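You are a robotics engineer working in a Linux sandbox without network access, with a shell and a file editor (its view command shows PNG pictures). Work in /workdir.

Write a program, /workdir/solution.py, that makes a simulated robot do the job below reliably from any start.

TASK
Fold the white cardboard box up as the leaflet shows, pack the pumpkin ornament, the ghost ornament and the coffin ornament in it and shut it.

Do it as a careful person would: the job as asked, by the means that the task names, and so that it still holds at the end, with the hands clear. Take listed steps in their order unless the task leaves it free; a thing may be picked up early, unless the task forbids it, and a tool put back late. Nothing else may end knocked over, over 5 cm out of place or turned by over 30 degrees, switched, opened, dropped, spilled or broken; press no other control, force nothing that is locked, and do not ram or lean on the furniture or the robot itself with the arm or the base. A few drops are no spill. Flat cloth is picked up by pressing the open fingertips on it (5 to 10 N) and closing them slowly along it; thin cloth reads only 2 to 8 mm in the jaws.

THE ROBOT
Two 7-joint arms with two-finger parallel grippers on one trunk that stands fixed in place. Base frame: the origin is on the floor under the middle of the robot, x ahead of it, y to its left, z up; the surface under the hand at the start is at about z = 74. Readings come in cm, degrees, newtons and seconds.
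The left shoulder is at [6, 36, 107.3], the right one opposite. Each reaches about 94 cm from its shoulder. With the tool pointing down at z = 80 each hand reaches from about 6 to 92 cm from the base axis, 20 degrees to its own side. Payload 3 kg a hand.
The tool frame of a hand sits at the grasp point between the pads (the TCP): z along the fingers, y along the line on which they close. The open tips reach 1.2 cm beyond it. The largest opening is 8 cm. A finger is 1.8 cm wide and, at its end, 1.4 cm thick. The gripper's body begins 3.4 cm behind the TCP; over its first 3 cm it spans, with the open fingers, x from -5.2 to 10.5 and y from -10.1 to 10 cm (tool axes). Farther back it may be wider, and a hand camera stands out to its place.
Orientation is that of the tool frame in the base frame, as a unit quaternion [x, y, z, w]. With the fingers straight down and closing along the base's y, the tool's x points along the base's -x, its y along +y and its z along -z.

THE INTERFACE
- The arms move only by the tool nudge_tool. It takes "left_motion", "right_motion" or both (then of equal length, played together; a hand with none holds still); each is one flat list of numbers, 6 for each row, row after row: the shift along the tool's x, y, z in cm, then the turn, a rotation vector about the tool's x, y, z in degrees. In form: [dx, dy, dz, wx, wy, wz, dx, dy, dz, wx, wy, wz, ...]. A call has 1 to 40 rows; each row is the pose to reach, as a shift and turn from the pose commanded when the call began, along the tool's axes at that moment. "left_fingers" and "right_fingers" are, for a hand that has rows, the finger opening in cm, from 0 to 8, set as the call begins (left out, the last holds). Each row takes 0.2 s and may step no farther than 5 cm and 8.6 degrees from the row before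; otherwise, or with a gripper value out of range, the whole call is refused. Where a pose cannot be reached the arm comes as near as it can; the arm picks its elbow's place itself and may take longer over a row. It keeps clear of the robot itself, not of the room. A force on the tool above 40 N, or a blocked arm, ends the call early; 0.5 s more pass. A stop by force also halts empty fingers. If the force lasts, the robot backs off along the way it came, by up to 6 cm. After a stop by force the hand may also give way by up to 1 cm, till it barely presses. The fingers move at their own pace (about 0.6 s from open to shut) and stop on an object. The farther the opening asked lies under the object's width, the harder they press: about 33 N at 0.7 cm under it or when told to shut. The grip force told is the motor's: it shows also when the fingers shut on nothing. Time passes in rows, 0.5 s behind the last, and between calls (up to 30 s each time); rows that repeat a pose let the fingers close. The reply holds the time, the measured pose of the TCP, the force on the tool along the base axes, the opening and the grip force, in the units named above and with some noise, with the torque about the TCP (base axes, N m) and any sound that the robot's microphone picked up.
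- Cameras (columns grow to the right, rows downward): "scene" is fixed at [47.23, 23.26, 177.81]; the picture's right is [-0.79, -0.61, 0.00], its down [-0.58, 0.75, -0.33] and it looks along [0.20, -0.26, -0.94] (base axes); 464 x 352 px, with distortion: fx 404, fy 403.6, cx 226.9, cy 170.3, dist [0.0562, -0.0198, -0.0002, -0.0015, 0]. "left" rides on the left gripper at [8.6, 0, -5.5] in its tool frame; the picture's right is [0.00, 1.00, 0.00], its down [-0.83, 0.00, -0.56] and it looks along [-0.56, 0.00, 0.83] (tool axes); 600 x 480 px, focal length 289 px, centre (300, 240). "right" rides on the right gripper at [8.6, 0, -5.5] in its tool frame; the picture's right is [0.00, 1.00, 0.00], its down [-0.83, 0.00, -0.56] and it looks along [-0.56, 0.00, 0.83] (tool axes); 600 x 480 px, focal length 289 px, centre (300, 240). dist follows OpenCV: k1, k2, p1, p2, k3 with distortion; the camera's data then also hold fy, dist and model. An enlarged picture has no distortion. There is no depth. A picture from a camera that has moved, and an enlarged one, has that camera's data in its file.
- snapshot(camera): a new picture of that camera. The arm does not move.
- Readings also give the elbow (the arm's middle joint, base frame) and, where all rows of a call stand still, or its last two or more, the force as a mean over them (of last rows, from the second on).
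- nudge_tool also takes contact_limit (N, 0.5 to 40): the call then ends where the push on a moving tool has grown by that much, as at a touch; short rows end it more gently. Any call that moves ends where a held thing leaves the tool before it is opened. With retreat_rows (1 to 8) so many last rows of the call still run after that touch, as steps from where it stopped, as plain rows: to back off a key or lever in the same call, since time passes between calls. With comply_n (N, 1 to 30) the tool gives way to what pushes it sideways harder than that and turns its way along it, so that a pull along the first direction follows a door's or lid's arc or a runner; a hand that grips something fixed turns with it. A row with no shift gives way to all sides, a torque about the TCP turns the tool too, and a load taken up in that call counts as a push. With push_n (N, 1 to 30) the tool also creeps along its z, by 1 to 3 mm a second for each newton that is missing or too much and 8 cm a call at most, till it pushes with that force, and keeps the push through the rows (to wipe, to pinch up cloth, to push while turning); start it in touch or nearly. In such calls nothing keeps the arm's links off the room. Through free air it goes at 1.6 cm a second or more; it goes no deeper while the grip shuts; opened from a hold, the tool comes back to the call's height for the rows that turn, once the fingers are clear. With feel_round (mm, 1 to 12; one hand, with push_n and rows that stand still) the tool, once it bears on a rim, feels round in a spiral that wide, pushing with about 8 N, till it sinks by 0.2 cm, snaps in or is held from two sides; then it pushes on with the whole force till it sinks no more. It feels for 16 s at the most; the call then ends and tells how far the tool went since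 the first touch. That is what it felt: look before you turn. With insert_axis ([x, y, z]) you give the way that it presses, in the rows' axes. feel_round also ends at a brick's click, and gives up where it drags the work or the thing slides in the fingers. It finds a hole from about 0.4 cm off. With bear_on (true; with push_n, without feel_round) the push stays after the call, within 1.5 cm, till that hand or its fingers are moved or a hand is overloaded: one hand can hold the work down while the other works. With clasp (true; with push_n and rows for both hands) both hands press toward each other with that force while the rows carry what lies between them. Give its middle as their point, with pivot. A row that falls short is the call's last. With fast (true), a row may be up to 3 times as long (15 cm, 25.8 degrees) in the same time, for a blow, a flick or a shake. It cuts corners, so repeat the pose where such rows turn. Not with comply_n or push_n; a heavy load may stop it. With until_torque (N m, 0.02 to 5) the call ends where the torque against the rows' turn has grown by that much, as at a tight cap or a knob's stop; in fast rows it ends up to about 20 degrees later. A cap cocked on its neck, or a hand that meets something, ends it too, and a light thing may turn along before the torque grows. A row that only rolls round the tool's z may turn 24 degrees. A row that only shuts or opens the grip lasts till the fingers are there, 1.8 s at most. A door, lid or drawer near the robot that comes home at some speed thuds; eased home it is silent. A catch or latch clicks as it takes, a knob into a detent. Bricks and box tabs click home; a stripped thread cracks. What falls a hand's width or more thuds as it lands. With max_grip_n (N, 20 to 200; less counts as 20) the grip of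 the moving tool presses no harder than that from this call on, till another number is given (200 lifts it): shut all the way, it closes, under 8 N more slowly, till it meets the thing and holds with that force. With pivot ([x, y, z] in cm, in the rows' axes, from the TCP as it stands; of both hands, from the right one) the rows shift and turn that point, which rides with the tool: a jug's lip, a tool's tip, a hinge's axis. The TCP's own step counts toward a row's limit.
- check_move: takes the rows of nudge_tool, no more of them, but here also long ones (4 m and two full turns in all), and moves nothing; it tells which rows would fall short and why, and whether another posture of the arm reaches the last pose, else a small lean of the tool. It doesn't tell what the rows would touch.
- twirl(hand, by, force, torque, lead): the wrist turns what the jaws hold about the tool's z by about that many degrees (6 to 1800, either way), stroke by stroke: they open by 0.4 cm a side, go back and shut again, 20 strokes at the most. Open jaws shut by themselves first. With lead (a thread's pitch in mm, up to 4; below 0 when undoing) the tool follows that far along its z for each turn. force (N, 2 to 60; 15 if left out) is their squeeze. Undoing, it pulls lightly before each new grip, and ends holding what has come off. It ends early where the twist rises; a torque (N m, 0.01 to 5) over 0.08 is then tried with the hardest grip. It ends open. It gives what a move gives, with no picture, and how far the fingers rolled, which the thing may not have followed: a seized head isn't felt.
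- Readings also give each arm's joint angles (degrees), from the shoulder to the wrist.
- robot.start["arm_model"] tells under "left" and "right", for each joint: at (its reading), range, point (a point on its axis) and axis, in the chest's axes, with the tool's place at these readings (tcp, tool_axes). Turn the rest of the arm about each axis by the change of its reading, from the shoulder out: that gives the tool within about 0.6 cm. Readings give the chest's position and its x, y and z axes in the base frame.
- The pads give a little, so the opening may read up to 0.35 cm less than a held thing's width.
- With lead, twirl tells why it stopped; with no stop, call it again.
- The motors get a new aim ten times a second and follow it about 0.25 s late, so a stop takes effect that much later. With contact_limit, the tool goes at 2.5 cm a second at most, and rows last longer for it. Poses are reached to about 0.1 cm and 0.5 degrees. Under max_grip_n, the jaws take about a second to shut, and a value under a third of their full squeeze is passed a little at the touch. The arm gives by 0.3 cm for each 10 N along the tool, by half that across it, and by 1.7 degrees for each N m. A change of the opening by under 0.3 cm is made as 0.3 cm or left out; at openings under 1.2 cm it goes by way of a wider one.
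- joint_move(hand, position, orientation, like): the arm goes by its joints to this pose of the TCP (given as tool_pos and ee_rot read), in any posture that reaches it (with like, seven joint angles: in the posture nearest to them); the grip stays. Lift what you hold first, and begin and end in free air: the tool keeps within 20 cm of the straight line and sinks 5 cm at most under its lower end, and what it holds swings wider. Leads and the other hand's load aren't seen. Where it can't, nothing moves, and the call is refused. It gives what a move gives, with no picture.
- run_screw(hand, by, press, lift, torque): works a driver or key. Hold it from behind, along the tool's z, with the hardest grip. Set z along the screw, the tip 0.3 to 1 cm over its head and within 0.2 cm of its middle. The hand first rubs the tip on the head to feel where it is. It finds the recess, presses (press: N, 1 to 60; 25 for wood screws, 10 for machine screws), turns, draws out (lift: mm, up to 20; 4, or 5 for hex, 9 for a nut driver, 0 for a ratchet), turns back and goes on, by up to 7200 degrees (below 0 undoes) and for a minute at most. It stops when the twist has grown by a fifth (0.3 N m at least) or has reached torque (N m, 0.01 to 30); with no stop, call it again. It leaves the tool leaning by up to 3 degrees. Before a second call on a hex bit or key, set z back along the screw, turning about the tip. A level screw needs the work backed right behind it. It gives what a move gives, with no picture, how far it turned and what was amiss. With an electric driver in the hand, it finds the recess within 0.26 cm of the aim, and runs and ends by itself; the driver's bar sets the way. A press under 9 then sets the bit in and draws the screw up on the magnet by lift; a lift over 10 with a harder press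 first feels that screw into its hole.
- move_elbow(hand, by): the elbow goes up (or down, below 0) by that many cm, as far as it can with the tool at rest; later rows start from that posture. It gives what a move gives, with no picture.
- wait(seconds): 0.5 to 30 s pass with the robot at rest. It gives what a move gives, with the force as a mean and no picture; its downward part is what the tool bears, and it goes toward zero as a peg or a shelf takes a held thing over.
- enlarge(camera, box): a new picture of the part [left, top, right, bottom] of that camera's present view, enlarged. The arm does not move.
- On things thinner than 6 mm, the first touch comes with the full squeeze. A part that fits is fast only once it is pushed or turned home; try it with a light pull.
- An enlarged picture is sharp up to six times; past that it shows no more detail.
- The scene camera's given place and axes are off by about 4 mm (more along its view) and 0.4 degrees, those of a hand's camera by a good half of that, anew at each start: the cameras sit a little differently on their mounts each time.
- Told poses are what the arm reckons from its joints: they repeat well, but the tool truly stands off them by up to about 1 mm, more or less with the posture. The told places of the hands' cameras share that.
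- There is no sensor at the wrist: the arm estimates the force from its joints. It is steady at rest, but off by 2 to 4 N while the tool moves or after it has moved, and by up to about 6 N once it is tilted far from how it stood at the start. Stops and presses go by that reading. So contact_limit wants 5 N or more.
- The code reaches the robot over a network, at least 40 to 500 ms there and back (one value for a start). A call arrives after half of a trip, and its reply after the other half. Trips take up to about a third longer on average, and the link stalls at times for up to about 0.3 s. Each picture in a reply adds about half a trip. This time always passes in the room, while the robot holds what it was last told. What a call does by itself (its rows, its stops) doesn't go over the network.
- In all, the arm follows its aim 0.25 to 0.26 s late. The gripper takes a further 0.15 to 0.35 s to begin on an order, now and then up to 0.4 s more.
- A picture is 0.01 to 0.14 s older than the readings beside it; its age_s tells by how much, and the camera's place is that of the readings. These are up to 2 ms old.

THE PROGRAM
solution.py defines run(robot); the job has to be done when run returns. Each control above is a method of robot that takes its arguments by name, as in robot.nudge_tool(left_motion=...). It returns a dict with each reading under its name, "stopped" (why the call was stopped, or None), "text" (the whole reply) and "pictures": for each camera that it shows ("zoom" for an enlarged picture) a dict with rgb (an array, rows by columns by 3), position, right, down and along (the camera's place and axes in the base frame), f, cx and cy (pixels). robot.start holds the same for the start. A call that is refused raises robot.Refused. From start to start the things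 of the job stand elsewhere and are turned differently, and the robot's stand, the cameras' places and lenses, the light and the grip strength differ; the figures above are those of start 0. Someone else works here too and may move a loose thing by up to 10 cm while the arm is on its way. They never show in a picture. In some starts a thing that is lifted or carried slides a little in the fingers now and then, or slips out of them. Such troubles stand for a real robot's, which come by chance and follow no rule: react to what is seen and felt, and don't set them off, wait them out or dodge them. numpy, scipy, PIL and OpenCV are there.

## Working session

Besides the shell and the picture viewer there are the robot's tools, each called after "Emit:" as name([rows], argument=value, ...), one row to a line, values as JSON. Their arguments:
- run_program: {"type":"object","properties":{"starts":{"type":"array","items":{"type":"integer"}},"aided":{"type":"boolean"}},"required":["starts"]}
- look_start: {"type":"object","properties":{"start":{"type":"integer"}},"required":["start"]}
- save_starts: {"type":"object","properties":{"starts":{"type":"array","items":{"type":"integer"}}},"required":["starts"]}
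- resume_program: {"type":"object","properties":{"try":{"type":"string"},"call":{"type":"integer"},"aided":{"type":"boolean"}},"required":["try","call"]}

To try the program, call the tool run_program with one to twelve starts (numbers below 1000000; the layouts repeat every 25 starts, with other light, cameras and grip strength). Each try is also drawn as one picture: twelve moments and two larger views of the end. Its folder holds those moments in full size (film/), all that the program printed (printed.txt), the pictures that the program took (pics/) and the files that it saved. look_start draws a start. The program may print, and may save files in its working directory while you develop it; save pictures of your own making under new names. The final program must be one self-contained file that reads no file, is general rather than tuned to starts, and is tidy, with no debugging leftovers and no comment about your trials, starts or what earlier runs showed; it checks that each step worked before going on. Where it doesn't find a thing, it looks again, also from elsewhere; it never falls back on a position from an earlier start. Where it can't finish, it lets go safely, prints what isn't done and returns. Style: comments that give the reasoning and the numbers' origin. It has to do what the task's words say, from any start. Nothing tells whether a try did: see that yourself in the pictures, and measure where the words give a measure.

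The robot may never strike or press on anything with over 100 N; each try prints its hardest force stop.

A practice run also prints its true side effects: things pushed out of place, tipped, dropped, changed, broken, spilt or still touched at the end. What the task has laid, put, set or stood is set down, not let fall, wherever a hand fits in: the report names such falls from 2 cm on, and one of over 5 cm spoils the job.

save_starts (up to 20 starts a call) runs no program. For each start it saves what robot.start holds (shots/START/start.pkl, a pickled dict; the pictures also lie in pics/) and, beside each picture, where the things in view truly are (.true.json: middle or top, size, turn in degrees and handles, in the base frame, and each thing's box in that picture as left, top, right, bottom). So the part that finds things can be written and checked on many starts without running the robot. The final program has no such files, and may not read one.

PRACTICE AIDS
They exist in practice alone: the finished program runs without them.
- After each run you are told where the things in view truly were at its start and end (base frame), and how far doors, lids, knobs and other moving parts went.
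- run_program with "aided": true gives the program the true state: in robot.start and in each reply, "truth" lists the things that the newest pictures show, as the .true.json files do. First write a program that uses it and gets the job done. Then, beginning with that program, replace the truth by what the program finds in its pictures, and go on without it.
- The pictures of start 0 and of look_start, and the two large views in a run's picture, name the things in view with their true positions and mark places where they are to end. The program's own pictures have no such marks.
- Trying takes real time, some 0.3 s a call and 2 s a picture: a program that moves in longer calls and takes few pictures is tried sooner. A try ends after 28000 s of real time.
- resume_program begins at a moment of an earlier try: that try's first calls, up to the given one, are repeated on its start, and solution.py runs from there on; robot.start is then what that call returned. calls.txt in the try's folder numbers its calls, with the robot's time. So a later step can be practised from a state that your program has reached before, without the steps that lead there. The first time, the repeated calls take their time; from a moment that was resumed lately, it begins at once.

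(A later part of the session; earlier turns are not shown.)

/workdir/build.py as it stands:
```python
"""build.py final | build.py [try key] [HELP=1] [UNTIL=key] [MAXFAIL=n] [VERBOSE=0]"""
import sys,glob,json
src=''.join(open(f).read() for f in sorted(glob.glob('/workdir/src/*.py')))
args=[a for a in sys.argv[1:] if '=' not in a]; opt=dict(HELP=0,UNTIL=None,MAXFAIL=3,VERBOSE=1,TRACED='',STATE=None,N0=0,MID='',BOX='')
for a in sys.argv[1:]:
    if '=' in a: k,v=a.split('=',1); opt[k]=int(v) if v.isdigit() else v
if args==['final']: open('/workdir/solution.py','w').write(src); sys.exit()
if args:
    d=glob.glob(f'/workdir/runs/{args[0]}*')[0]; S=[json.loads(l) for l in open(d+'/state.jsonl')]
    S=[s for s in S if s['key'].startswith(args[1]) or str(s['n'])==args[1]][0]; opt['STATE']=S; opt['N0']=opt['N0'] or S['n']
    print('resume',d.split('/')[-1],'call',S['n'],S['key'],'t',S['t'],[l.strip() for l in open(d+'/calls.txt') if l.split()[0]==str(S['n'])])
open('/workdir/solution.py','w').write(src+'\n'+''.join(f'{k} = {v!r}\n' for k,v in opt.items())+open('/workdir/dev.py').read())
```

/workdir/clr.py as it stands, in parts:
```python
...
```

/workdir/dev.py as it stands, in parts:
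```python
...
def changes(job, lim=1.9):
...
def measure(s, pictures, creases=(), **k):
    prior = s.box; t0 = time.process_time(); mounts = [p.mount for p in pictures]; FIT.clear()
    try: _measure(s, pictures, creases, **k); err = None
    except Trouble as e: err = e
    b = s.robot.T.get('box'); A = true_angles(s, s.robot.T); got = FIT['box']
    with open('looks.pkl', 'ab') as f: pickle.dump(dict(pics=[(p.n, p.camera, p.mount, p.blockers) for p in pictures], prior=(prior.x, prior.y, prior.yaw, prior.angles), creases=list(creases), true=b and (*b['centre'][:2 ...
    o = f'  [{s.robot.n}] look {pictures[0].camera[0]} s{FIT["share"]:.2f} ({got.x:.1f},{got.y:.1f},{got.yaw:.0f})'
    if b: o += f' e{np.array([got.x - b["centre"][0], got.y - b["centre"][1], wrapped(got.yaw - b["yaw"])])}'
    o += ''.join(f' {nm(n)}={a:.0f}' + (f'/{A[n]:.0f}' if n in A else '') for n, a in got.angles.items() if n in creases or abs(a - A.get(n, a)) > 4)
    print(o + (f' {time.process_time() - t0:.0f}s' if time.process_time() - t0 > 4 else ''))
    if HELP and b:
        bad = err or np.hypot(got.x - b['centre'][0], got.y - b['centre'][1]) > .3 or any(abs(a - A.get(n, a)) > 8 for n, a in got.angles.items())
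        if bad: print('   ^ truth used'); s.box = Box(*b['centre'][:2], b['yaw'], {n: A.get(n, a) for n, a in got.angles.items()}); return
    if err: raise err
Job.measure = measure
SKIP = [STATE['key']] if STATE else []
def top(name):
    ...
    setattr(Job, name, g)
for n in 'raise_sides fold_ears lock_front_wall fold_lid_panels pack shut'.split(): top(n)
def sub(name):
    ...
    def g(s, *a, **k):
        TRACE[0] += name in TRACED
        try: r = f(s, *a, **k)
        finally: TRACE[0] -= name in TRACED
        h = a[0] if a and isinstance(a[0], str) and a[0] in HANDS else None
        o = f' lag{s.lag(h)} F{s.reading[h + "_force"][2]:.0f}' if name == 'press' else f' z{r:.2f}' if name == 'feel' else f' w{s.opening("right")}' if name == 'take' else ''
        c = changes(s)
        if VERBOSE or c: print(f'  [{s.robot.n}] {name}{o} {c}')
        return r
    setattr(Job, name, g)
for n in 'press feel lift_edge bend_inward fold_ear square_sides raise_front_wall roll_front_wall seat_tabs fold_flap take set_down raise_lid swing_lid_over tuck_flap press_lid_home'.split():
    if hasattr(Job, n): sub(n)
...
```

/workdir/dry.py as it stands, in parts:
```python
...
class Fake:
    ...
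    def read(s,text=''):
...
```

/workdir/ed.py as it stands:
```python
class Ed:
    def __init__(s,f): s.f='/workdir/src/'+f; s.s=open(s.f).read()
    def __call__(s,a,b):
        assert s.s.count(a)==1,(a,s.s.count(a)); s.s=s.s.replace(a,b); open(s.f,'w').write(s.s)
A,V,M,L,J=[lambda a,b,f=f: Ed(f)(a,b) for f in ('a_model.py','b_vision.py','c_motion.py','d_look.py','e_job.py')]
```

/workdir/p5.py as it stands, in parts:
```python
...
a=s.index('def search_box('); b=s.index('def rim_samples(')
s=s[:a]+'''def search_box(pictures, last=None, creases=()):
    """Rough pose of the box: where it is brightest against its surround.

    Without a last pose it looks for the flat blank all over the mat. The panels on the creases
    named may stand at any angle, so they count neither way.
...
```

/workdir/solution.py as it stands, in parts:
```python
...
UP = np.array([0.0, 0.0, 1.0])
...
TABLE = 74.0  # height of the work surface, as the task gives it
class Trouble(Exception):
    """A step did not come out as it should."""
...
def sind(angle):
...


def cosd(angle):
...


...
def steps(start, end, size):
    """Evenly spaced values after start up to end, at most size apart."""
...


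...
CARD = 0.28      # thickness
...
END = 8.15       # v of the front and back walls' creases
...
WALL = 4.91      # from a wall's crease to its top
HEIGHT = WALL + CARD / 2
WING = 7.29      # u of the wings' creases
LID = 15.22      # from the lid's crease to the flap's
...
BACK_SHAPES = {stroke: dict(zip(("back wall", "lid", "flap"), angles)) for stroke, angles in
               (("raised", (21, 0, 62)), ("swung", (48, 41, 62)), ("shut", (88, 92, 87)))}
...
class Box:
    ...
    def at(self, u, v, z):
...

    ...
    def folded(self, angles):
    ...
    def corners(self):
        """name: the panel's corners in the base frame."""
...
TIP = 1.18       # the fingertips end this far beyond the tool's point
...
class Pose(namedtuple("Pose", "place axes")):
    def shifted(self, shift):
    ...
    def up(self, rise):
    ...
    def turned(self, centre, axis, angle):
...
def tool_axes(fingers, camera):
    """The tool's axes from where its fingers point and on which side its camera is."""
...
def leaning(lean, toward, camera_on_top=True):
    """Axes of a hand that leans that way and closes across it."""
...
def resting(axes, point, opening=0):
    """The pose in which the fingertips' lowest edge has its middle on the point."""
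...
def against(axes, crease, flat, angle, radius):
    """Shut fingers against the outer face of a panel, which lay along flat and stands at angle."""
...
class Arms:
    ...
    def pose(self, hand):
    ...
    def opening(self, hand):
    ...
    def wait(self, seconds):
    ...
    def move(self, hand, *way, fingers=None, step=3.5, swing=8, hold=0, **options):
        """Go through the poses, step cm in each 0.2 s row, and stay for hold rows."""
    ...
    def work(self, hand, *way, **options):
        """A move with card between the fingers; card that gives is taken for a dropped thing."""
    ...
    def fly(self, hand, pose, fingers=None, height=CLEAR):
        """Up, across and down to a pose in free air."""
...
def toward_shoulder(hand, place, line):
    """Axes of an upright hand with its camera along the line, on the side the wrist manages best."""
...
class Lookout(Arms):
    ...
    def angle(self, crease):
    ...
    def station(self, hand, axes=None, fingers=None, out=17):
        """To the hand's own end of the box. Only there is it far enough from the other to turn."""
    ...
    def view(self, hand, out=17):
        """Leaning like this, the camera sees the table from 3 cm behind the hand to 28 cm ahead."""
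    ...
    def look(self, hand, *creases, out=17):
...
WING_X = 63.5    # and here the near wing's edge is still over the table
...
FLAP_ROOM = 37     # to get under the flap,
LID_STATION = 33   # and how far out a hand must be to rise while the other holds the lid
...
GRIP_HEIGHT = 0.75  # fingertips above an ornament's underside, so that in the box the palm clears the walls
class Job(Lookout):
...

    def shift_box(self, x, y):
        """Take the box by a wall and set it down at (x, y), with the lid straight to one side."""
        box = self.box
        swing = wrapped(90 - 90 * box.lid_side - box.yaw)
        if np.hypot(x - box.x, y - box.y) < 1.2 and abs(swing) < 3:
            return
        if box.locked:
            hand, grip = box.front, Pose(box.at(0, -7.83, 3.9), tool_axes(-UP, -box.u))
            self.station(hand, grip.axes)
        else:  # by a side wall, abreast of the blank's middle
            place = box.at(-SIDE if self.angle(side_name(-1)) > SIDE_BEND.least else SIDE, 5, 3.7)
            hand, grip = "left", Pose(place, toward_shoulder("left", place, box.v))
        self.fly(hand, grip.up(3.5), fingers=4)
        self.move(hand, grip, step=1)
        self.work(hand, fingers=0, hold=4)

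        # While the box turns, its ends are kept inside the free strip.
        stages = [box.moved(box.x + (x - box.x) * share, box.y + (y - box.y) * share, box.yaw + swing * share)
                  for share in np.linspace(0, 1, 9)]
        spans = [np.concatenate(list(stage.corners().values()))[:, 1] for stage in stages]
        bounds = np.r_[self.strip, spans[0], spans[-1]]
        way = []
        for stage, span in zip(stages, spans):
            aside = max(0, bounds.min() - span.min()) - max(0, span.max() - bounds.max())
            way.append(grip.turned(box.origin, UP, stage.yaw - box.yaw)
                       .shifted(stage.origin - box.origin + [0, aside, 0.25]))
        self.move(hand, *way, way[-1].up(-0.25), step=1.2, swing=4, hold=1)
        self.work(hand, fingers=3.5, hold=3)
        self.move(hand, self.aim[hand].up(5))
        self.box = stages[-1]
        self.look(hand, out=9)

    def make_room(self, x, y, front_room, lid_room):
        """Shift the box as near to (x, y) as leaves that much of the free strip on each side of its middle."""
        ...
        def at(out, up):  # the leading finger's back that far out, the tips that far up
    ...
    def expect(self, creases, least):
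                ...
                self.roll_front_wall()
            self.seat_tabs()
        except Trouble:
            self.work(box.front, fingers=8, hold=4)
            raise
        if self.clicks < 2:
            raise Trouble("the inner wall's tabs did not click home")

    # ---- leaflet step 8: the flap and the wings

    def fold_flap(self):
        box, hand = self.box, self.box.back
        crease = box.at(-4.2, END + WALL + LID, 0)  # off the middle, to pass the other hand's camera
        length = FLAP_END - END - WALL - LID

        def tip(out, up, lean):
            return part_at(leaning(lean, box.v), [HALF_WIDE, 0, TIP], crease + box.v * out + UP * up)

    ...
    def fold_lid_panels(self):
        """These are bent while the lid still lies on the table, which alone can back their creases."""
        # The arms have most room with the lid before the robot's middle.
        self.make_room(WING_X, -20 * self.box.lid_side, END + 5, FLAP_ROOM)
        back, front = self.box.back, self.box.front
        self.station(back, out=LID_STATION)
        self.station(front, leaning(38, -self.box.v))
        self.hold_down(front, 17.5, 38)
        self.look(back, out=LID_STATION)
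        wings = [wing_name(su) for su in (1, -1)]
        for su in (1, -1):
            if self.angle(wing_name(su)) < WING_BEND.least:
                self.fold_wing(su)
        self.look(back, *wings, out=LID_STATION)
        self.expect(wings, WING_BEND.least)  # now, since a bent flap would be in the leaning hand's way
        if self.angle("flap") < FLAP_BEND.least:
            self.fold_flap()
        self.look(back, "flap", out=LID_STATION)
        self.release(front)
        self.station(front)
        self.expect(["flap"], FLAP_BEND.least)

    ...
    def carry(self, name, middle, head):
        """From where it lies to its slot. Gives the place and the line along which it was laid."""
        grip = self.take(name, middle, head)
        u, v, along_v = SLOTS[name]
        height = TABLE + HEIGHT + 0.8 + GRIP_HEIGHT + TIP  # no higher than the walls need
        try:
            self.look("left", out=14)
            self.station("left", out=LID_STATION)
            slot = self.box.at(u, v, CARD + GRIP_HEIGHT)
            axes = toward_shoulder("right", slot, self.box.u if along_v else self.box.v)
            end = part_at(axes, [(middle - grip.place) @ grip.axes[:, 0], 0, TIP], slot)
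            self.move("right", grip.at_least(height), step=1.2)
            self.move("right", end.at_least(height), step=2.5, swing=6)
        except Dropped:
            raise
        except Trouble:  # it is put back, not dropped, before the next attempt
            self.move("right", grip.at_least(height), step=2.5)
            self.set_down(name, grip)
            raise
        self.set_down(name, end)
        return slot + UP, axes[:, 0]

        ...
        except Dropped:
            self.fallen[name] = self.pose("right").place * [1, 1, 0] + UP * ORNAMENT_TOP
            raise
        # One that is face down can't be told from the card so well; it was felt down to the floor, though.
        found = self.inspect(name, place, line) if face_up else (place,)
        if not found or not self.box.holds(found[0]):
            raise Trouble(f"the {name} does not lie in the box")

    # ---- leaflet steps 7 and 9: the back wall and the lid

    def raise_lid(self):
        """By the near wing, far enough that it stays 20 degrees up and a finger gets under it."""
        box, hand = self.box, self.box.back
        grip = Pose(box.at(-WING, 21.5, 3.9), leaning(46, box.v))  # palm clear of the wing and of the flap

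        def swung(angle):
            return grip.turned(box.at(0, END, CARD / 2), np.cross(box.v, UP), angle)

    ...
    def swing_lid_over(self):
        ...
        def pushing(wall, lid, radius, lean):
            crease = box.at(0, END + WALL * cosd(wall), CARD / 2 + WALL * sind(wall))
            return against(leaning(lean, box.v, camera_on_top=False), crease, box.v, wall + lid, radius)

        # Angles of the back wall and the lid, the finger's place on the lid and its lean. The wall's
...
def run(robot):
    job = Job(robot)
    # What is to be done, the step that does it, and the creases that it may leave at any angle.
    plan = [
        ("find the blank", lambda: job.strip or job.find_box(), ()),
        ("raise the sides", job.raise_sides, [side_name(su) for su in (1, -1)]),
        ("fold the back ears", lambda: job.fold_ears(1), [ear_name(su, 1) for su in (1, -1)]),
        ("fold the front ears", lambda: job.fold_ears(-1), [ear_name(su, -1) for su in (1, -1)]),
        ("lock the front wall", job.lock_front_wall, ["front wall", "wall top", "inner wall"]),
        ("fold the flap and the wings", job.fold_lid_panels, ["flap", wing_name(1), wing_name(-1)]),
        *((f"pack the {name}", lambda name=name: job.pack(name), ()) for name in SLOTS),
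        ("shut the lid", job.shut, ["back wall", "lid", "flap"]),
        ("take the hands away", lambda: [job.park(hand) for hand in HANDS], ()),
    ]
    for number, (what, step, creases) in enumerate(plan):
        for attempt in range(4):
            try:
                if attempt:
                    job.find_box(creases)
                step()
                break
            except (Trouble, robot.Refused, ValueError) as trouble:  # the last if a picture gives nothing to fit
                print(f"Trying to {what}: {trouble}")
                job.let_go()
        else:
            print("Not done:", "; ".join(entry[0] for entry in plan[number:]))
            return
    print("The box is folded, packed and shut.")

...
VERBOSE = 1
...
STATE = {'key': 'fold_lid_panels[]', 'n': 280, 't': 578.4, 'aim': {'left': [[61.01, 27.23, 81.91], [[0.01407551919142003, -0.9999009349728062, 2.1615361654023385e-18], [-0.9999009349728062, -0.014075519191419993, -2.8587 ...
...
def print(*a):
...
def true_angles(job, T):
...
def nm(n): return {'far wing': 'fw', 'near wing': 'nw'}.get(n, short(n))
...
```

```bash
cd /workdir
sed -n 136,148p solution.py; sed -n 202,208p solution.py; sed -n 275,309p solution.py; sed -n 428,477p solution.py; cat lint.py; cat rep.py
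```

```text
def hanging_on(creases):
    """The panels that move with any of these creases."""
    family = list(creases)
    for name, (parent, *_) in PANELS.items():
        if parent in family and name not in family:
            family.append(name)
    return family


def apart_from(creases):
    return [name for name in PANELS if name not in hanging_on(creases)]


# --------------------------------------------------------------------- vision

FINGER_ROW = 310  # a hand's own fingers fill its camera's picture from this row down
# Shares of the box's edges that a fit finds in place. Shade and the hands hide up to a third of them.
GOOD_FIT, CLEAR_FIT = 0.55, 0.8


def search_box(pictures, last=None, creases=()):
    """Rough pose of the box: where it is brightest against its surround.

    Without a last pose it looks for the flat blank all over the mat. The panels on the creases
    named may stand at any angle, so they count neither way.
    """
    scale, half = 2, 38  # px per cm, and cm from the base's middle that hold the whole blank
    plans, whites = [Plan(picture, (20, 115), (-50, 70), TABLE, scale) for picture in pictures], []
    for plan in plans:
        red, green, blue = cv2.split(plan.rgb)
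        greenness = np.where(plan.seen & (green > blue), green / (red + 10), 0)
        mat = greenness > np.percentile(greenness[plan.seen], 90)
        white = ramp(blue / np.median(blue[mat]), 1, 2)  # card is more than twice as blue as the mat
        whites.append(np.float32(np.where(plan.seen, white, 0.5)))
    x, y = plans[0].x, plans[0].y
    start, reach, swing = (last, 14, 42) if last else (Box(x.mean(), y.mean(), 0), np.inf, 180)
    matches = []
    for yaw in start.yaw + np.arange(-swing, swing + 1, 3):
        box = start.moved(start.x, start.y, yaw)
        score = np.where(np.hypot(x - start.x, y - start.y) > reach, -np.inf, 0)
        for plan, white in zip(plans, whites):
            frame = plan.eye, start.origin[:2] - half, scale, (2 * half * scale + 1,) * 2
            inside = shadow(box, *frame, apart_from(creases))
            covered = shadow(box, *frame) | shadow(box.folded(dict.fromkeys(creases, 0)), *frame)
            ring = cv2.dilate(inside, np.ones((7, 7), np.uint8)) & (1 - covered)
            score += cv2.filter2D(white, -1, np.float32(inside / inside.sum() - ring / ring.sum()))
        cell = np.unravel_index(score.argmax(), score.shape)
        matches.append((score[cell], x[cell], y[cell], yaw))
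    # Turned end for end the blank covers much the same ground, so its edges decide.
    best = max(matches)
    rival = max(match for match in matches if abs(wrapped(match[3] - best[3])) > 20)
    return best_fit(fit_box(start.moved(*match[1:]), pictures, apart_from(creases), reach=1.5)
                    for match in (best, rival))


def fit_box(box, pictures, panels=PANELS, calibrate=False, reach=0.9):
    """Fit the box's pose and its bent creases to those panels' edges, first sought within reach cm.

    With calibrate, the errors of the cameras' mounts are fitted too and left in the pictures.
    Gives the box and the share of its edges that were found in place, 0 if they don't fix the pose.
    """
    creases = [name for name in panels if box.angles.get(name) and not (box.locked and name in TRAY)]
    cameras = sorted({picture.camera for picture in pictures}) if calibrate else []
    # Pose, swelling of bright areas by blur (px), creases, mounts: first guess and how far it may be off.
    guess = np.array([box.x, box.y, box.yaw, 0] + [box.angles.get(name, 0) for name in creases]
                     + [0] * 6 * len(cameras), float)
    spread = np.array([5, 5, 10, 0.3] + [5] * len(creases) + [0.25] * 6 * len(cameras))

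    def unpack(values):
        mounts = dict(zip(cameras, values[4 + len(creases):].reshape(-1, 6)))
        return box.moved(*values[:3]).folded(dict(zip(creases, values[4:]))), mounts

    def misses(values):
        trial, mounts = unpack(values)
        frames = trial.frames()
        return np.concatenate([edges.misses(frames, mounts.get(edges.picture.camera))
                               for edges in views]) - values[3]

    values = guess.copy()
    for stage in (1, 0.5, 0.25, 0):
        trial, mounts = unpack(values)
        views, widest = [], 0
        for picture in pictures:
            picture.mount = mounts.get(picture.camera, picture.mount)
            views.append(Edges(trial, picture, panels))
            distance = np.linalg.norm(picture.place()[0] - box.origin)
            pixels = max(2.5, stage * reach * picture.data["f"] / distance)
            views[-1].find(pixels)
            widest = max(widest, pixels)
        weight = np.concatenate([edges.weight for edges in views])
        if weight.sum() < 20:
            return box, 0.0
        for scale in (widest / 2, widest / 5):  # px; misses beyond this count less and less
            trust = np.sqrt(weight / (1 + (misses(values) / scale) ** 2) ** 2)
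            result = least_squares(lambda x: np.r_[trust * misses(x), (x - guess) / spread], values,
                                   method="lm", max_nfev=8 * len(values))
            values = result.x
    trial, mounts = unpack(values)
    for picture in pictures:
        picture.mount = mounts.get(picture.camera, picture.mount)
    doubt = np.sqrt(np.diag(np.linalg.inv(result.jac.T @ result.jac)))
    share = np.mean((weight > 0.15) & (np.abs(misses(values)) < 1.5))
    return trial, share if doubt[:2].max() < 0.3 else 0.0


import ast,re
s=open('solution.py').read(); t=ast.parse(s)
used={n.id for n in ast.walk(t) if isinstance(n,ast.Name) and isinstance(n.ctx,ast.Load)}|{n.attr for n in ast.walk(t) if isinstance(n,ast.Attribute)}
for n in ast.walk(t):
    if isinstance(n,(ast.FunctionDef,ast.ClassDef)) and n.name not in used and n.name not in('run','__init__'): print('unused def',n.name)
    if isinstance(n,ast.FunctionDef):
        loads={x.id for x in ast.walk(n) if isinstance(x,ast.Name) and isinstance(x.ctx,ast.Load)}
        for x in ast.walk(n):
            if isinstance(x,ast.Name) and isinstance(x.ctx,ast.Store) and x.id not in loads and x.id!='_': print('unused local',n.name,x.id)
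        for a in n.args.args:
            if a.arg not in loads and a.arg!='self': print('unused arg',n.name,a.arg)
for n in t.body:
    if isinstance(n,ast.Assign):
        for x in ast.walk(n.targets[0]):
            if isinstance(x,ast.Name) and x.id not in used: print('unused const',x.id)
for i,l in enumerate(s.split('\n'),1):
    if len(l)>120: print('long',i,len(l))
    if re.search(r'(?i)#.*\b(trial run|run \d|start \d|earlier|seen in|tries)\b',l): print(i,l)
print(len(s.split('\n')))
"""rep.py RUN: anomalies only"""
import sys,glob,re,numpy as np
for d in sorted([d for a in sys.argv[1].split(',') for d in glob.glob(f'/workdir/runs/{a}*')],key=lambda d:int(d.split('start')[1])):
    out=[]; prev=''
    for l in open(d+'/log.txt'):
        l=l.strip(); keep=True
        if l.startswith('=='): keep=False
        elif '] look ' in l:
            s=float(re.search(r' s(\d\.\d+)',l)[1]); e=re.search(r'e\[(.*?)\]',l); e=np.abs(np.array(e[1].split(),float)) if e else np.zeros(3)
            keep=s<.72 or e[:2].max()>.27 or e[2]>1 or any(abs(int(a)-int(b))>6 for a,b in re.findall(r'=(-?\d+)/(-?\d+)',l))
        elif re.search(r'\] (ghost|coffin|pumpkin) s',l):
            m=re.search(r's(-?\d\.\d+) \[(.*?)\] (-?\d+)(?: \[(.*?)\] (\S+) (\S+))?',l)
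            keep=float(m[1])<.6 or (m[4] and (np.linalg.norm(np.array(m[2].split(),float)-np.array(m[4].split(','),float)[:2])>.6 or abs((float(m[3])-float(m[5])+90)%180-90)>9 or float(m[6])>3))
        elif 'heard: click, click' in l or 'hand out of reach' in l and 'row 1' in l: keep=False
        elif re.match(r'\[\d+\] \w+ ',l) and 'STOP' not in l and 'heard' not in l and 'reach' not in l:
            o=re.search(r'off\[(.*?)\]',l); keep=bool(o) and np.abs(np.array(o[1].split(),float)).max()>.7
            A=dict(re.findall(r'(\w+)=(-?\d+)',l)); A={k:int(v) for k,v in A.items()}; w=l.split()[1]
            lim={'bend_inward':[('FS',79),('NS',79),('fw',90),('nw',90)],'lift_edge':[('FS',13),('NS',13),('fw',13),('nw',13),('flap',13),('WT',7)],'fold_flap':[('flap',57)],'raise_front_wall':[('FW',47)],'raise_lid':[('BW',19)],'roll_front_wall':[('FW',88)]}.get(w,[])
            keep=keep or any(A.get(k,999)<v for k,v in lim) or (w in sys.argv[2:])
        elif l.startswith('The box is'): keep=False; out.append('DONE')
        if keep: out.append(re.sub(r'\s+',' ',l).replace(' (the readings are from after the stop)','').replace('; the commanded pose is now the measured one','')[:170])
    print('##',d.split('start')[1],'|',' '.join(out[-2:]) if out[-2:-1]==['DONE'] else out[-1]); 
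    for l in out[:-2 if out[-2:-1]==['DONE'] else -1]: print('  ',l)
```

```bash
cd /workdir && cat > p8.py <<'EOF'
from ed import *
J('''    def shift_box(self, x, y):
''','''    def pinch(self, hand, grip):
        self.fly(hand, grip.up(3.5), fingers=4)
        self.move(hand, grip, step=1)
        self.work(hand, fingers=0, hold=4)

    def pinch_front_wall(self):
        """Take the locked tray by its double wall. Gives the front hand's pose."""
        grip = Pose(self.box.at(0, -7.83, 3.9), tool_axes(-UP, -self.box.u))
        self.station(self.box.front, grip.axes)
        self.pinch(self.box.front, grip)
        return grip

    def unpinch(self, hand):
        self.work(hand, fingers=3.5, hold=3)
        self.move(hand, self.aim[hand].up(5))

    def tilt_box(self, grip, angle, hold=2):
        """Stand the pinched box on its front edge, its back that many degrees up."""
        box = self.box
        self.work(box.front, grip.turned(box.at(0, -END - CARD / 2, 0), np.cross(box.v, UP), angle), swing=2, hold=hold)

    def shift_box(self, x, y):
''')
J('''            hand, grip = box.front, Pose(box.at(0, -7.83, 3.9), tool_axes(-UP, -box.u))
            self.station(hand, grip.axes)
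''','''            hand, grip = box.front, self.pinch_front_wall()
''')
J('''toward_shoulder("left", place, box.v))
        self.fly(hand, grip.up(3.5), fingers=4)
        self.move(hand, grip, step=1)
        self.work(hand, fingers=0, hold=4)
''','''toward_shoulder("left", place, box.v))
            self.pinch(hand, grip)
''')
J('''        self.work(hand, fingers=3.5, hold=3)
        self.move(hand, self.aim[hand].up(5))
        self.box = stages[-1]
''','''        self.unpinch(hand)
        self.box = stages[-1]
''')
J('''    # ---- leaflet step 8: the flap and the wings
''','''    # ---- leaflet step 7: the back wall

    def make_room_for_lid(self):
        """The arms have most room with the lid before the robot's middle."""
        self.make_room(WING_X, -20 * self.box.lid_side, END + 5, FLAP_ROOM)
        self.station(self.box.back, out=LID_STATION)

    def behind_lid(self, axes, wall, lid, radius):
        """Shut fingers against the lid's outer face, radius from its crease, with wall and lid at these angles."""
        crease = self.box.at(0, END + WALL * cosd(wall), CARD / 2 + WALL * sind(wall))
        return against(axes, crease, self.box.v, wall + lid, radius)

    def measure_back_wall(self):
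        """One hand sees the tray and the other the lid."""
        self.measure(self.view(self.box.front, out=9) + self.view(self.box.back, out=LID_STATION), ["back wall"])

    def raise_back_wall(self):
        """Push the wall upright against the ears. Nothing holds it there yet, so it springs back half way."""
        self.make_room_for_lid()
        box, hand, axes = self.box, self.box.back, leaning(45, self.box.v)

        def pushing(wall):  # 2 cm inside the flap's edge; under this push the lid's own crease gives by 13 degrees
            return self.behind_lid(axes, wall, 13, LID + 2)

        # A push on the edge of so long a panel would buckle it, so the box is tilted till a finger fits under.
        self.station(hand, axes, fingers=0, out=LID_STATION)
        grip = self.pinch_front_wall()
        self.tilt_box(grip, 15)
        outside = pushing(5).shifted(box.v * 4.5)
        self.move(hand, outside.up(7))
        self.move(hand, outside, pushing(5), step=1.2, hold=1)
        self.tilt_box(grip, 0)
        self.move(hand, *map(pushing, steps(5, 90, 4)), hold=10)
        self.move(hand, *map(pushing, steps(90, 12, 6)), pushing(12).shifted(box.v * 4), hold=1)
        self.unpinch(box.front)
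        self.box = box.folded({"back wall": 39, "lid": 3})
        self.measure_back_wall()
        self.expect(["back wall"], 28)

    # ---- leaflet step 8: the flap and the wings

    def lay_lid_back(self):
        """Their creases are stiffer than the wall's, so to be bent they need the table under the lid."""
        self.make_room_for_lid()
        box, hand = self.box, self.box.back

        def on_lid(angle):  # by the flap's crease, so that the hand's body stays beyond the flap's edge
            return resting(leaning(0, box.v), box.at(0, END + 19 * cosd(angle), CARD + 19 * sind(angle)))

        grip = self.pinch_front_wall()
        self.fly(hand, on_lid(52), fingers=0, height=TABLE + 23)
        self.move(hand, *map(on_lid, steps(52, 3, 5)), hold=1)
        # Pressed only flat, the wall keeps enough spring to tip the tray; this takes it 13 degrees further.
        self.tilt_box(grip, 8, hold=10)
        self.tilt_box(grip, 0)
        self.unpinch(box.front)
        self.box = box.folded({"back wall": 0})
        self.measure_back_wall()
        if self.angle("back wall") > 8:
            raise Trouble("the lid does not lie on the table")
''')
J('''        """These are bent while the lid still lies on the table, which alone can back their creases."""
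        # The arms have most room with the lid before the robot's middle.
        self.make_room(WING_X, -20 * self.box.lid_side, END + 5, FLAP_ROOM)
        back, front = self.box.back, self.box.front
        self.station(back, out=LID_STATION)
''','''        self.make_room_for_lid()
        back, front = self.box.back, self.box.front
''')
J('''        height = TABLE + HEIGHT + 0.8 + GRIP_HEIGHT + TIP  # no higher than the walls need
''','''        top = max(corners[:, 2].max() for corners in self.box.corners().values())
        height = top + 0.8 + GRIP_HEIGHT + TIP  # no higher than the walls and the wings need
''')
J('''    # ---- leaflet steps 7 and 9: the back wall and the lid
''','''    # ---- leaflet step 9: the lid
''')
J('''            crease = box.at(0, END + WALL * cosd(wall), CARD / 2 + WALL * sind(wall))
            return against(leaning(lean, box.v, camera_on_top=False), crease, box.v, wall + lid, radius)
''','''            return self.behind_lid(leaning(lean, box.v, camera_on_top=False), wall, lid, radius)
''')
J('''        ("fold the flap and the wings",''','''        ("raise the back wall", job.raise_back_wall, ["back wall"]),
        ("lay the lid back", job.lay_lid_back, ["back wall"]),
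        ("fold the flap and the wings",''')
s=open('dev.py').read()
s=s.replace("'raise_sides fold_ears lock_front_wall fold_lid_panels pack shut'","'raise_sides fold_ears lock_front_wall raise_back_wall lay_lid_back fold_lid_panels pack shut'")
s=s.replace("SKIP = [STATE['key']] if STATE else []","SKIP = [KEY or STATE['key']] if STATE else []")
s=s.replace("'press feel lift_edge","'tilt_box press feel lift_edge")
s=s.replace("f' w{s.opening(\"right\")}' if name == 'take' else ''","f' w{s.opening(\"right\")}' if name == 'take' else f' {a[1]}/{s.robot.T.get(\"box\", {}).get(\"tilt\")}' if name == 'tilt_box' else ''")
s=s.replace("        c = changes(s)\n        if VERBOSE","        if name == 'press' and s.robot.T.get('box', {}).get('tilt'): o += f' TILT{s.robot.T[\"box\"][\"tilt\"]}'\n        c = changes(s)\n        if VERBOSE")
s=s.replace("if n in creases or abs(a - A.get(n, a)) > 4)","if n in creases or abs(a - A.get(n, a)) > 4 or n == 'lid' and a)")
open('dev.py','w').write(s)
s=open('build.py').read().replace("MID='',","MID='',KEY='',"); open('build.py','w').write(s)
EOF
python3 p8.py && python3 build.py final && python3 lint.py && sed -n 60,64p solution.py && python3 build.py 066_start233 fold_lid_panels 'KEY=raise_back_wall[]' MAXFAIL=1 TRACED=tilt_box
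```

```text
1731
def steps(start, end, size):
    """Evenly spaced values after start up to end, at most size apart."""
    return np.linspace(start, end, max(1, int(np.ceil(abs(end - start) / size))) + 1)[1:]


resume 066_start233 call 280 fold_lid_panels[] t 578.4 ['280 578.4 s nudge_tool']
```

Emit:
resume_program(try="066_start233", call=280, aided=true)

```text
start 233: the program ran to its end; ended at 1196 s after 350 calls; force stops 0; side effects: order box roll is still touched; picture: runs/070_start233/film.png
truly, at the start (base frame, cm): white cardboard box middle [66.5, 21.2, 74.1], turned 166.0 degrees; pumpkin ornament middle [57.8, -22.3, 75.8], turned -79.0 degrees; white cardboard box inside top [66.5, 21.0, 74.3], turned 166.0 degrees; ghost ornament middle [66.2, -20.7, 75.8], turned -79.0 degrees; coffin ornament middle [74.9, -19.1, 75.8], turned -79.0 degrees; ornament board middle [66.2, -20.7, 74.4], turned -79.0 degrees; pumpkin lid middle [78.6, -36.5, 77.7], turned -90.0 degrees; white cardboard box right side middle [56.7, 23.6, 74.1], turned to -0.0 degrees (shut 90.0, open 0.0); white cardboard box front wall middle [69.0, 31.5, 74.1], turned to -0.0 degrees (shut 90.0, open 0.0); white cardboard box right front ear middle [59.2, 34.0, 74.1], turned to -0.0 degrees (shut 90.0, open 0.0); white cardboard box lid flap middle [59.4, -8.3, 74.1], turned to 0.0 degrees (shut 90.0, open 0.0); white cardboard box wall top middle [69.6, 34.2, 74.1], turned to -0.0 degrees (shut 90.0, open 0.0); white cardboard box inner wall middle [70.3, 36.9, 74.1], turned to 0.0 degrees (shut 90.0, open 0.0); plywood bat middle [85.8, -36.5, 77.6], turned -90.0 degrees; white cardboard box back wall middle [64.0, 10.9, 74.1], turned to -0.0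 degrees (shut 90.0, open 0.0); white cardboard box right back ear middle [54.2, 13.3, 74.1], turned to 0.0 degrees (shut 90.0, open 0.0)
truly, at the end (base frame, cm): white cardboard box middle [59.1, 18.1, 74.1], turned 180.0 degrees; pumpkin ornament middle [62.2, 16.1, 75.2], turned -88.0 degrees; white cardboard box inside top [59.1, 18.0, 74.3], turned 180.0 degrees; ghost ornament middle [55.7, 15.7, 75.2], turned -92.0 degrees; coffin ornament middle [57.4, 21.0, 75.2], turned 1.0 degrees; white cardboard box wall top middle [59.1, 25.9, 79.1], turned to 83.8 degrees (shut 90.0, open 0.0); white cardboard box front wall middle [59.1, 26.3, 76.6], turned to 89.9 degrees (shut 90.0, open 0.0); white cardboard box inner wall middle [59.1, 25.6, 76.7], turned to 95.4 degrees (shut 90.0, open 0.0); white cardboard box right side middle [51.4, 18.2, 76.6], turned to 89.1 degrees (shut 90.0, open 0.0); white cardboard box left side middle [66.8, 18.1, 76.6], turned to 89.1 degrees (shut 90.0, open 0.0); white cardboard box lid flap middle [58.9, -10.5, 79.9], turned to 59.7 degrees (shut 90.0, open 0.0); white cardboard box right back ear middle [54.1, 10.4, 76.6], turned to 90.9 degrees (shut 90.0, open 0.0); white cardboard box left back ear middle [63.9, 10.2, 76.6], turned to 88.9 degrees (shut 90.0, open 0.0); white cardboard box back wall middle [59.0, 7.6, 74.6], turned to 11.5 degrees (shut 90.0, open 0.0); white cardboard box left lid wing middle [65.9, -2.4, 78.5], turned to 95.6 degrees (shut 90.0, open 0.0); white cardboard box right lid wing middle [51.7, -2.3, 78.5], turned to 89.6 degrees (shut 90.0, open 0.0)
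truly, parts that move: white cardboard box right side turns from 90 (shut) to 0 (open) degrees: -0 at the start, -0 to 89.2 on the way, 89.1 at the end; white cardboard box front wall turns from 90 (shut) to 0 (open) degrees: -0 at the start, -0 to 90.5 on the way, 89.9 at the end; white cardboard box right front ear turns from 90 (shut) to 0 (open) degrees: -0 at the start, -0 to 89.8 on the way, 89.6 at the end; white cardboard box lid flap turns from 90 (shut) to 0 (open) degrees: 0 at the start, 0 to 109.3 on the way, 59.7 at the end; white cardboard box wall top turns from 90 (shut) to 0 (open) degrees: -0 at the start, -0 to 89.3 on the way, 83.8 at the end; white cardboard box inner wall turns from 90 (shut) to 0 (open) degrees: 0 at the start, 0 to 96 on the way, 95.4 at the end; white cardboard box back wall turns from 90 (shut) to 0 (open) degrees: -0 at the start, -1.7 to 90.5 on the way, 11.5 at the end; white cardboard box right back ear turns from 90 (shut) to 0 (open) degrees: 0 at the start, 0 to 91.1 on the way, 90.9 at the end
```

```bash
cd /workdir && cut -c1-200 $(ls -d runs/* | tail -1)/log.txt; python3 clr.py 070 8
```

```text
== [280] raise_back_wall[] t578
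  [293] look l s0.94 (63.4,22.1,-180) e[-0.06 -0.16  0.21]
    [303] off[-0.   0.4] FW=90 WT=87 IW=94 BW=-2 FS=89 FFE=90 FBE=89 NS=89 NFE=90 NBE=91 l w0.94 g44 z3.87 F0,0
  [303] tilt_box 15/15 off[-0.   0.4]
    [306] FW=90 BW=10 lid=9 flap=1 l w0.94 g44 z3.92 F1,1
  [306] tilt_box 0/1 
  [318] look l s0.91 (63.5,22.1,-180) e[-0.04 -0.11  0.16] BW=36/36 lid=1/-0
== [318] lay_lid_back[] t655
    [330] off[0.  0.2] FW=90 WT=85 IW=95 lid=-3 l w0.94 g44 z3.94 F-2,1
  [330] tilt_box 8/7 off[0.  0.2]
    [331] lid=-2 l w0.94 g44 z3.98 F0,-0
  [331] tilt_box 0/0 
  [341] look l s0.88 (63.5,22.1,-180) e[-0.02 -0.09 -0.83] BW=0/2 lid=0/-2
== [341] fold_lid_panels[] t696
  [351] press lag[ 0.32 -0.11  1.27] F26 TILT1 BW=1
  [355] look r s1.00 (63.4,22.2,-180) e[-0.14  0.04 -0.59] lid=0/0
  [357] right hand out of reach, approached as far as the arm can: row 1
  [363] feel z75.59 
  [368] lift_edge off[ 0.2 -0. ] fw=17
  [372] bend_inward off[ 0.2 -0. ] fw=96
  [375] right hand out of reach, approached as far as the arm can: row 1
  [381] feel z75.59 off[ 0.2 -0. ]
  [385] lift_edge off[0.2 0.1] nw=14
  [389] bend_inward off[0.2 0.1] nw=96
  [394] look r s0.98 (63.6,22.3,180) e[-0.02  0.02 -0.05] lid=0/0 fw=96/96 nw=96/96
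  [401] feel z75.37 
  [405] lift_edge flap=17
  [412] fold_flap flap=62
  [416] look r s0.94 (63.6,22.5,180) e[-0.12  0.06 -0.14] IW=91/95 lid=0/0 flap=60/62
== [418] pack['pumpkin'] t849
  [431] look l s0.93 (59.1,18.2,180) e[-0.01 -0.12 -0.13] WT=88/84 IW=91/95 lid=-0/-1
  [436] pumpkin s0.76 [ 57.83 -22.08] -82 [57.8, -22.3, 75.8] -79.0 0
  [440] pumpkin s0.79 [ 57.83 -22.18] -82 [57.8, -22.3, 75.8] -79.0 0
  [445] feel z76.14 
  [447] take w5.04 
  [451] look l s0.87 (59.1,18.2,180) e[-0.02 -0.11 -0.15] WT=88/84 IW=91/95 lid=-0/-1
  [459] feel z76.23 
  [462] set_down 
  [467] pumpkin s0.81 [62.07 16.28] -90 [62.2, 16.3, 75.2] -88.0 0
== [467] pack['ghost'] t923
  [473] ghost s0.89 [ 66.33 -20.58] -82 [66.2, -20.7, 75.8] -79.0 0
  [477] ghost s0.88 [ 66.33 -20.58] -78 [66.2, -20.7, 75.8] -79.0 0
  [482] feel z76.11 
  [484] take w3.78 
  [488] look l s0.89 (59.1,18.2,180) e[-0.02 -0.1  -0.3 ] WT=88/84 IW=91/95 lid=-0/-1
  [496] feel z76.19 
  [499] set_down 
  [504] ghost s0.70 [55.77 15.91] -94 [55.8, 15.8, 75.2] -92.0 0
== [504] pack['coffin'] t974
  [510] coffin s0.76 [ 74.83 -19.08] -82 [74.9, -19.1, 75.8] -79.0 0
  [514] coffin s0.79 [ 74.83 -19.08] -82 [74.9, -19.1, 75.8] -79.0 0
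  [519] feel z76.12 
  [521] take w3.67 
  [525] look l s0.86 (59.1,18.2,180) e[-0.02 -0.1  -0.28] WT=88/84 IW=91/95 lid=-0/-1
  [533] feel z76.25 
  [536] set_down 
  [541] coffin s0.76 [57.39 21.01] 2 [57.4, 21.1, 75.2] 2.0 0
== [541] shut[] t1024
  [549] press lag[0.22 0.24 0.61] F14 
  [553] look r s0.91 (59.0,18.4,-180) e[-0.09  0.09  0.01] WT=88/84 IW=91/95 lid=0/-1
  [565] look r s0.88 (58.9,18.3,180) e[-0.05  0.13 -0.14] WT=88/84 IW=91/95 BW=6/7
Trying to shut the lid: the back wall did not stay bent
   at expect < raise_lid < shut BW=7 nw=90 {'l': array([59.07, 26.82, 80.56]), 'r': array([ 59.04, -14.71,  94.57])}
  [605] look l s0.86 (59.1,18.2,180) e[-0.04 -0.03 -0.36] WT=88/84 IW=91/95 BW=6/7 lid=0/-1 flap=61/61
== [605] shut[] t1142
  [614] press lag[0.15 0.11 0.6 ] F16 
  [618] look r s0.88 (59.0,18.3,180) e[-0.12  0.07 -0.23] WT=88/84 IW=91/95
  [630] look r s0.84 (59.0,18.2,179) e[-0.09  0.15 -0.51] WT=88/84 IW=91/95 BW=11/12
Trying to shut the lid: the back wall did not stay bent
   at expect < raise_lid < shut BW=12 {'l': array([59.06, 26.68, 80.6 ]), 'r': array([ 58.83, -14.71,  94.56])}
dev stop
end [630] t1196 box(59,18,-180) FW=90 BW=12 lid=-1 flap=60 fw=96 nw=90
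070_start233 [('raise_back_wall', np.float64(6.6), 'l6|cam', 307), ('fold_lid_panels>fold_wing', np.float64(4.4), 'wrist|cam', 389), ('fold_lid_panels>fold_flap', np.float64(6.4), 'cam|l7', 404), ('shut>raise_lid', np.float64(6.0), 'fore|l6', 623)]
```

```bash
cd /workdir
cat > x3.py <<'EOF'

def tr(s, what):
    A = true_angles(s, s.robot.now); b = s.robot.T.get('box')
    print(f'  [{s.robot.n}] {what}', ' '.join(f'{nm(n)}={A[n]:.1f}' for n in ('back wall', 'lid', 'flap') if n in A), s.robot.now.get('lid', {}).get('centre'))
def raise_lid(self):
    box, hand = self.box, self.box.back
    grip = Pose(box.at(-WING, 21.5, 3.9), leaning(46, box.v))
    def swung(angle): return grip.turned(box.at(0, END, CARD / 2), np.cross(box.v, UP), angle)
    self.fly(hand, grip.up(5), fingers=2.4)
    self.move(hand, grip, step=1)
    self.work(hand, fingers=0, hold=4)
    self.move(hand, *map(swung, steps(0, 66, 4)), hold=1); tr(self, 'up')
    self.wait(15); tr(self, 'held')
    self.move(hand, *map(swung, steps(66, 31, 6)), hold=1); tr(self, '31')
    self.work(hand, fingers=2.4, hold=3); tr(self, 'open')
    self.move(hand, self.aim[hand].up(6)); tr(self, 'off')
    self.box = box.folded(BACK_SHAPES["raised"])
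    self.look(hand, "back wall", out=LID_STATION)
    self.expect(["back wall"], 15)
Job.raise_lid = raise_lid
EOF
python3 build.py 070_start233 shut MAXFAIL=1 TRACED=swing_lid_over,tuck_flap,press_lid_home && cat x3.py >> solution.py
```

```text
resume 070_start233 call 541 shut[] t 1024.2 ['541 1024.3 s snapshot']
```

Emit:
resume_program(try="070_start233", call=541, aided=true)

```text
start 233: the program ran to its end; ended at 1243 s after 98 calls; force stops 1, the hardest at 40 N; side effects: order box lid is still touched; picture: runs/071_start233/film.png
truly, at the start (base frame, cm): white cardboard box middle [66.5, 21.2, 74.1], turned 166.0 degrees; pumpkin ornament middle [57.8, -22.3, 75.8], turned -79.0 degrees; white cardboard box inside top [66.5, 21.0, 74.3], turned 166.0 degrees; ghost ornament middle [66.2, -20.7, 75.8], turned -79.0 degrees; coffin ornament middle [74.9, -19.1, 75.8], turned -79.0 degrees; ornament board middle [66.2, -20.7, 74.4], turned -79.0 degrees; pumpkin lid middle [78.6, -36.5, 77.7], turned -90.0 degrees; white cardboard box right side middle [56.7, 23.6, 74.1], turned to -0.0 degrees (shut 90.0, open 0.0); white cardboard box front wall middle [69.0, 31.5, 74.1], turned to -0.0 degrees (shut 90.0, open 0.0); white cardboard box right front ear middle [59.2, 34.0, 74.1], turned to -0.0 degrees (shut 90.0, open 0.0); white cardboard box lid flap middle [59.4, -8.3, 74.1], turned to 0.0 degrees (shut 90.0, open 0.0); white cardboard box wall top middle [69.6, 34.2, 74.1], turned to -0.0 degrees (shut 90.0, open 0.0); white cardboard box inner wall middle [70.3, 36.9, 74.1], turned to 0.0 degrees (shut 90.0, open 0.0); plywood bat middle [85.8, -36.5, 77.6], turned -90.0 degrees; white cardboard box back wall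 middle [64.0, 10.9, 74.1], turned to -0.0 degrees (shut 90.0, open 0.0); white cardboard box right back ear middle [54.2, 13.3, 74.1], turned to 0.0 degrees (shut 90.0, open 0.0)
truly, at the end (base frame, cm): white cardboard box middle [59.1, 24.5, 74.1], turned 180.0 degrees; pumpkin ornament middle [62.2, 22.5, 75.2], turned -88.0 degrees; white cardboard box inside top [59.1, 24.3, 74.3], turned 180.0 degrees; ghost ornament middle [55.7, 22.2, 75.2], turned -92.0 degrees; coffin ornament middle [57.4, 27.3, 75.2], turned 1.0 degrees; white cardboard box lid flap middle [59.0, 16.6, 91.1], turned to 61.9 degrees (shut 90.0, open 0.0); white cardboard box wall top middle [59.1, 32.3, 79.1], turned to 83.7 degrees (shut 90.0, open 0.0); white cardboard box inner wall middle [59.1, 31.9, 76.7], turned to 95.4 degrees (shut 90.0, open 0.0); white cardboard box front wall middle [59.1, 32.6, 76.6], turned to 89.4 degrees (shut 90.0, open 0.0); white cardboard box lid middle [59.0, 13.1, 83.0], turned to 85.4 degrees (shut 90.0, open 0.0); white cardboard box right side middle [51.4, 24.5, 76.6], turned to 89.1 degrees (shut 90.0, open 0.0); white cardboard box left side middle [66.8, 24.4, 76.6], turned to 89.1 degrees (shut 90.0, open 0.0); white cardboard box left lid wing middle [66.0, 15.0, 83.0], turned to 95.6 degrees (shut 90.0, open 0.0); white cardboard box right lid wing middle [51.8, 15.1, 83.0], turned to 89.5 degrees (shut 90.0, open 0.0); white cardboard box right back ear middle [54.1, 16.7, 76.6], turned to 90.8 degrees (shut 90.0, open 0.0); white cardboard box left back ear middle [64.0, 16.6, 76.6], turned to 89.2 degrees (shut 90.0, open 0.0)
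truly, parts that move: white cardboard box right side turns from 90 (shut) to 0 (open) degrees: -0 at the start, -0 to 89.2 on the way, 89.1 at the end; white cardboard box front wall turns from 90 (shut) to 0 (open) degrees: -0 at the start, -0 to 90.5 on the way, 89.4 at the end; white cardboard box right front ear turns from 90 (shut) to 0 (open) degrees: -0 at the start, -0 to 89.9 on the way, 89.9 at the end; white cardboard box lid flap turns from 90 (shut) to 0 (open) degrees: 0 at the start, 0 to 109.3 on the way, 61.9 at the end; white cardboard box wall top turns from 90 (shut) to 0 (open) degrees: -0 at the start, -0 to 89.3 on the way, 83.7 at the end; white cardboard box inner wall turns from 90 (shut) to 0 (open) degrees: 0 at the start, 0 to 96 on the way, 95.4 at the end; white cardboard box back wall turns from 90 (shut) to 0 (open) degrees: -0 at the start, -8.4 to 90.5 on the way, 16.7 at the end; white cardboard box right back ear turns from 90 (shut) to 0 (open) degrees: 0 at the start, 0 to 91.1 on the way, 90.8 at the end
```

```bash
cd /workdir && cut -c1-200 $(ls -d runs/* | tail -1)/log.txt
```

```text
== [541] shut[] t1024
    [547] FW=89 WT=84 IW=95 BW=1 flap=61 FS=89 FBE=89 NS=89 NFE=90 NBE=91 nw=95 l w5.04 g0 z6.93 F-4,-0
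  [550] press lag[0.27 0.16 0.66] F18 
  [554] look r s0.88 (59.0,18.4,-180) e[-0.11  0.06  0.02] WT=88/84 IW=91/95 lid=0/-1
  [559] up BW=64.6 lid=1.6 flap=61.4 [59.0, 4.9, 85.6]
  [560] held BW=64.7 lid=1.7 flap=61.4 [59.0, 4.9, 85.6]
  [561] 31 BW=28.4 lid=4.7 flap=61.4 [59.0, -0.7, 80.7]
  [562] open BW=10.5 lid=-0.8 flap=61.4 [59.0, -2.3, 76.3]
  [563] off BW=10.5 lid=-0.8 flap=61.4 [59.0, -2.3, 76.3]
  [567] look r s0.86 (59.0,18.3,180) e[-0.12  0.11 -0.2 ] WT=88/84 IW=91/95 BW=10/10
Trying to shut the lid: the back wall did not stay bent
   at expect < raise_lid < shut BW=10 fw=96 nw=90 {'l': array([59.15, 26.75, 80.59]), 'r': array([ 59.04, -14.72,  94.58])}
  [607] look l s0.87 (59.0,18.1,180) e[-0.09 -0.06 -0.26] WT=88/84 IW=91/95 BW=10/10 lid=0/-1 flap=62/61
== [607] shut[] t1157
    [613] FFE=90 l w5.04 g0 z6.91 F-3,-1
    [615] FW=90 l w5.04 g0 z6.61 F-2,13
  [615] press lag[0.14 0.13 0.52] F13 
  [619] look r s0.91 (59.0,18.2,180) e[-0.14  0.01 -0.17] WT=88/84 IW=91/95
  [624] up BW=69.9 lid=-1.2 flap=61.2 [58.9, 5.5, 86.1]
  [625] held BW=69.6 lid=-0.6 flap=61.2 [58.9, 5.5, 86.1]
  [626] 31 BW=35.2 lid=-0.3 flap=60.6 [58.9, -0.4, 81.4]
  [627] open BW=16.7 lid=-0.6 flap=60.6 [58.9, -2.1, 77.7]
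  [628] off lid=-0.6 flap=60.6 [58.9, -2.1, 77.7]
  [632] look r s0.84 (58.9,18.1,180) e[-0.05  0.02 -0.49] WT=88/84 IW=91/95 BW=16/17
    [633] FW=90 BW=17 flap=61 r w2.38 g0 z20.52 F-1,2
    [634]  r w0.0 g34 z20.51 F-0,3
    [635] off[0.1 1.9] lid=-1 r w0.0 g34 z5.99 F-2,5
    [636] off[0.1 2.4] lid=2 r w0.0 g34 z13.91 F-1,1
    [637] off[0.2 6.7] FW=90 lid=39 flap=68 r w0.0 g34 z18.44 F-5,7
    [638] off[0.2 6.5] FW=90 lid=93 flap=63 r w0.0 g34 z16.79 F-1,6
    [639] flap=62 r w0.88 g0 z16.18 F-1,3
  [639] STOP stopped in row 3 (right hand): the force on the tool passed its limit at 40 N (the readings are from after the stop); the commanded pose is now the me
Trying to shut the lid: stopped in row 3 (right hand): the force on the tool passed its limit at 40 N (the readings are from after the stop); the commanded pose is now the measured one
   at move < swing_lid_over < shut off[0.2 6.4] {'l': array([58.82, 26.55, 80.14]), 'r': array([59.02, 12.9 , 90.18])}
dev stop
end [639] t1242 box(59,24,-180) FW=89 BW=17 lid=93 flap=62 fw=96 nw=90
```

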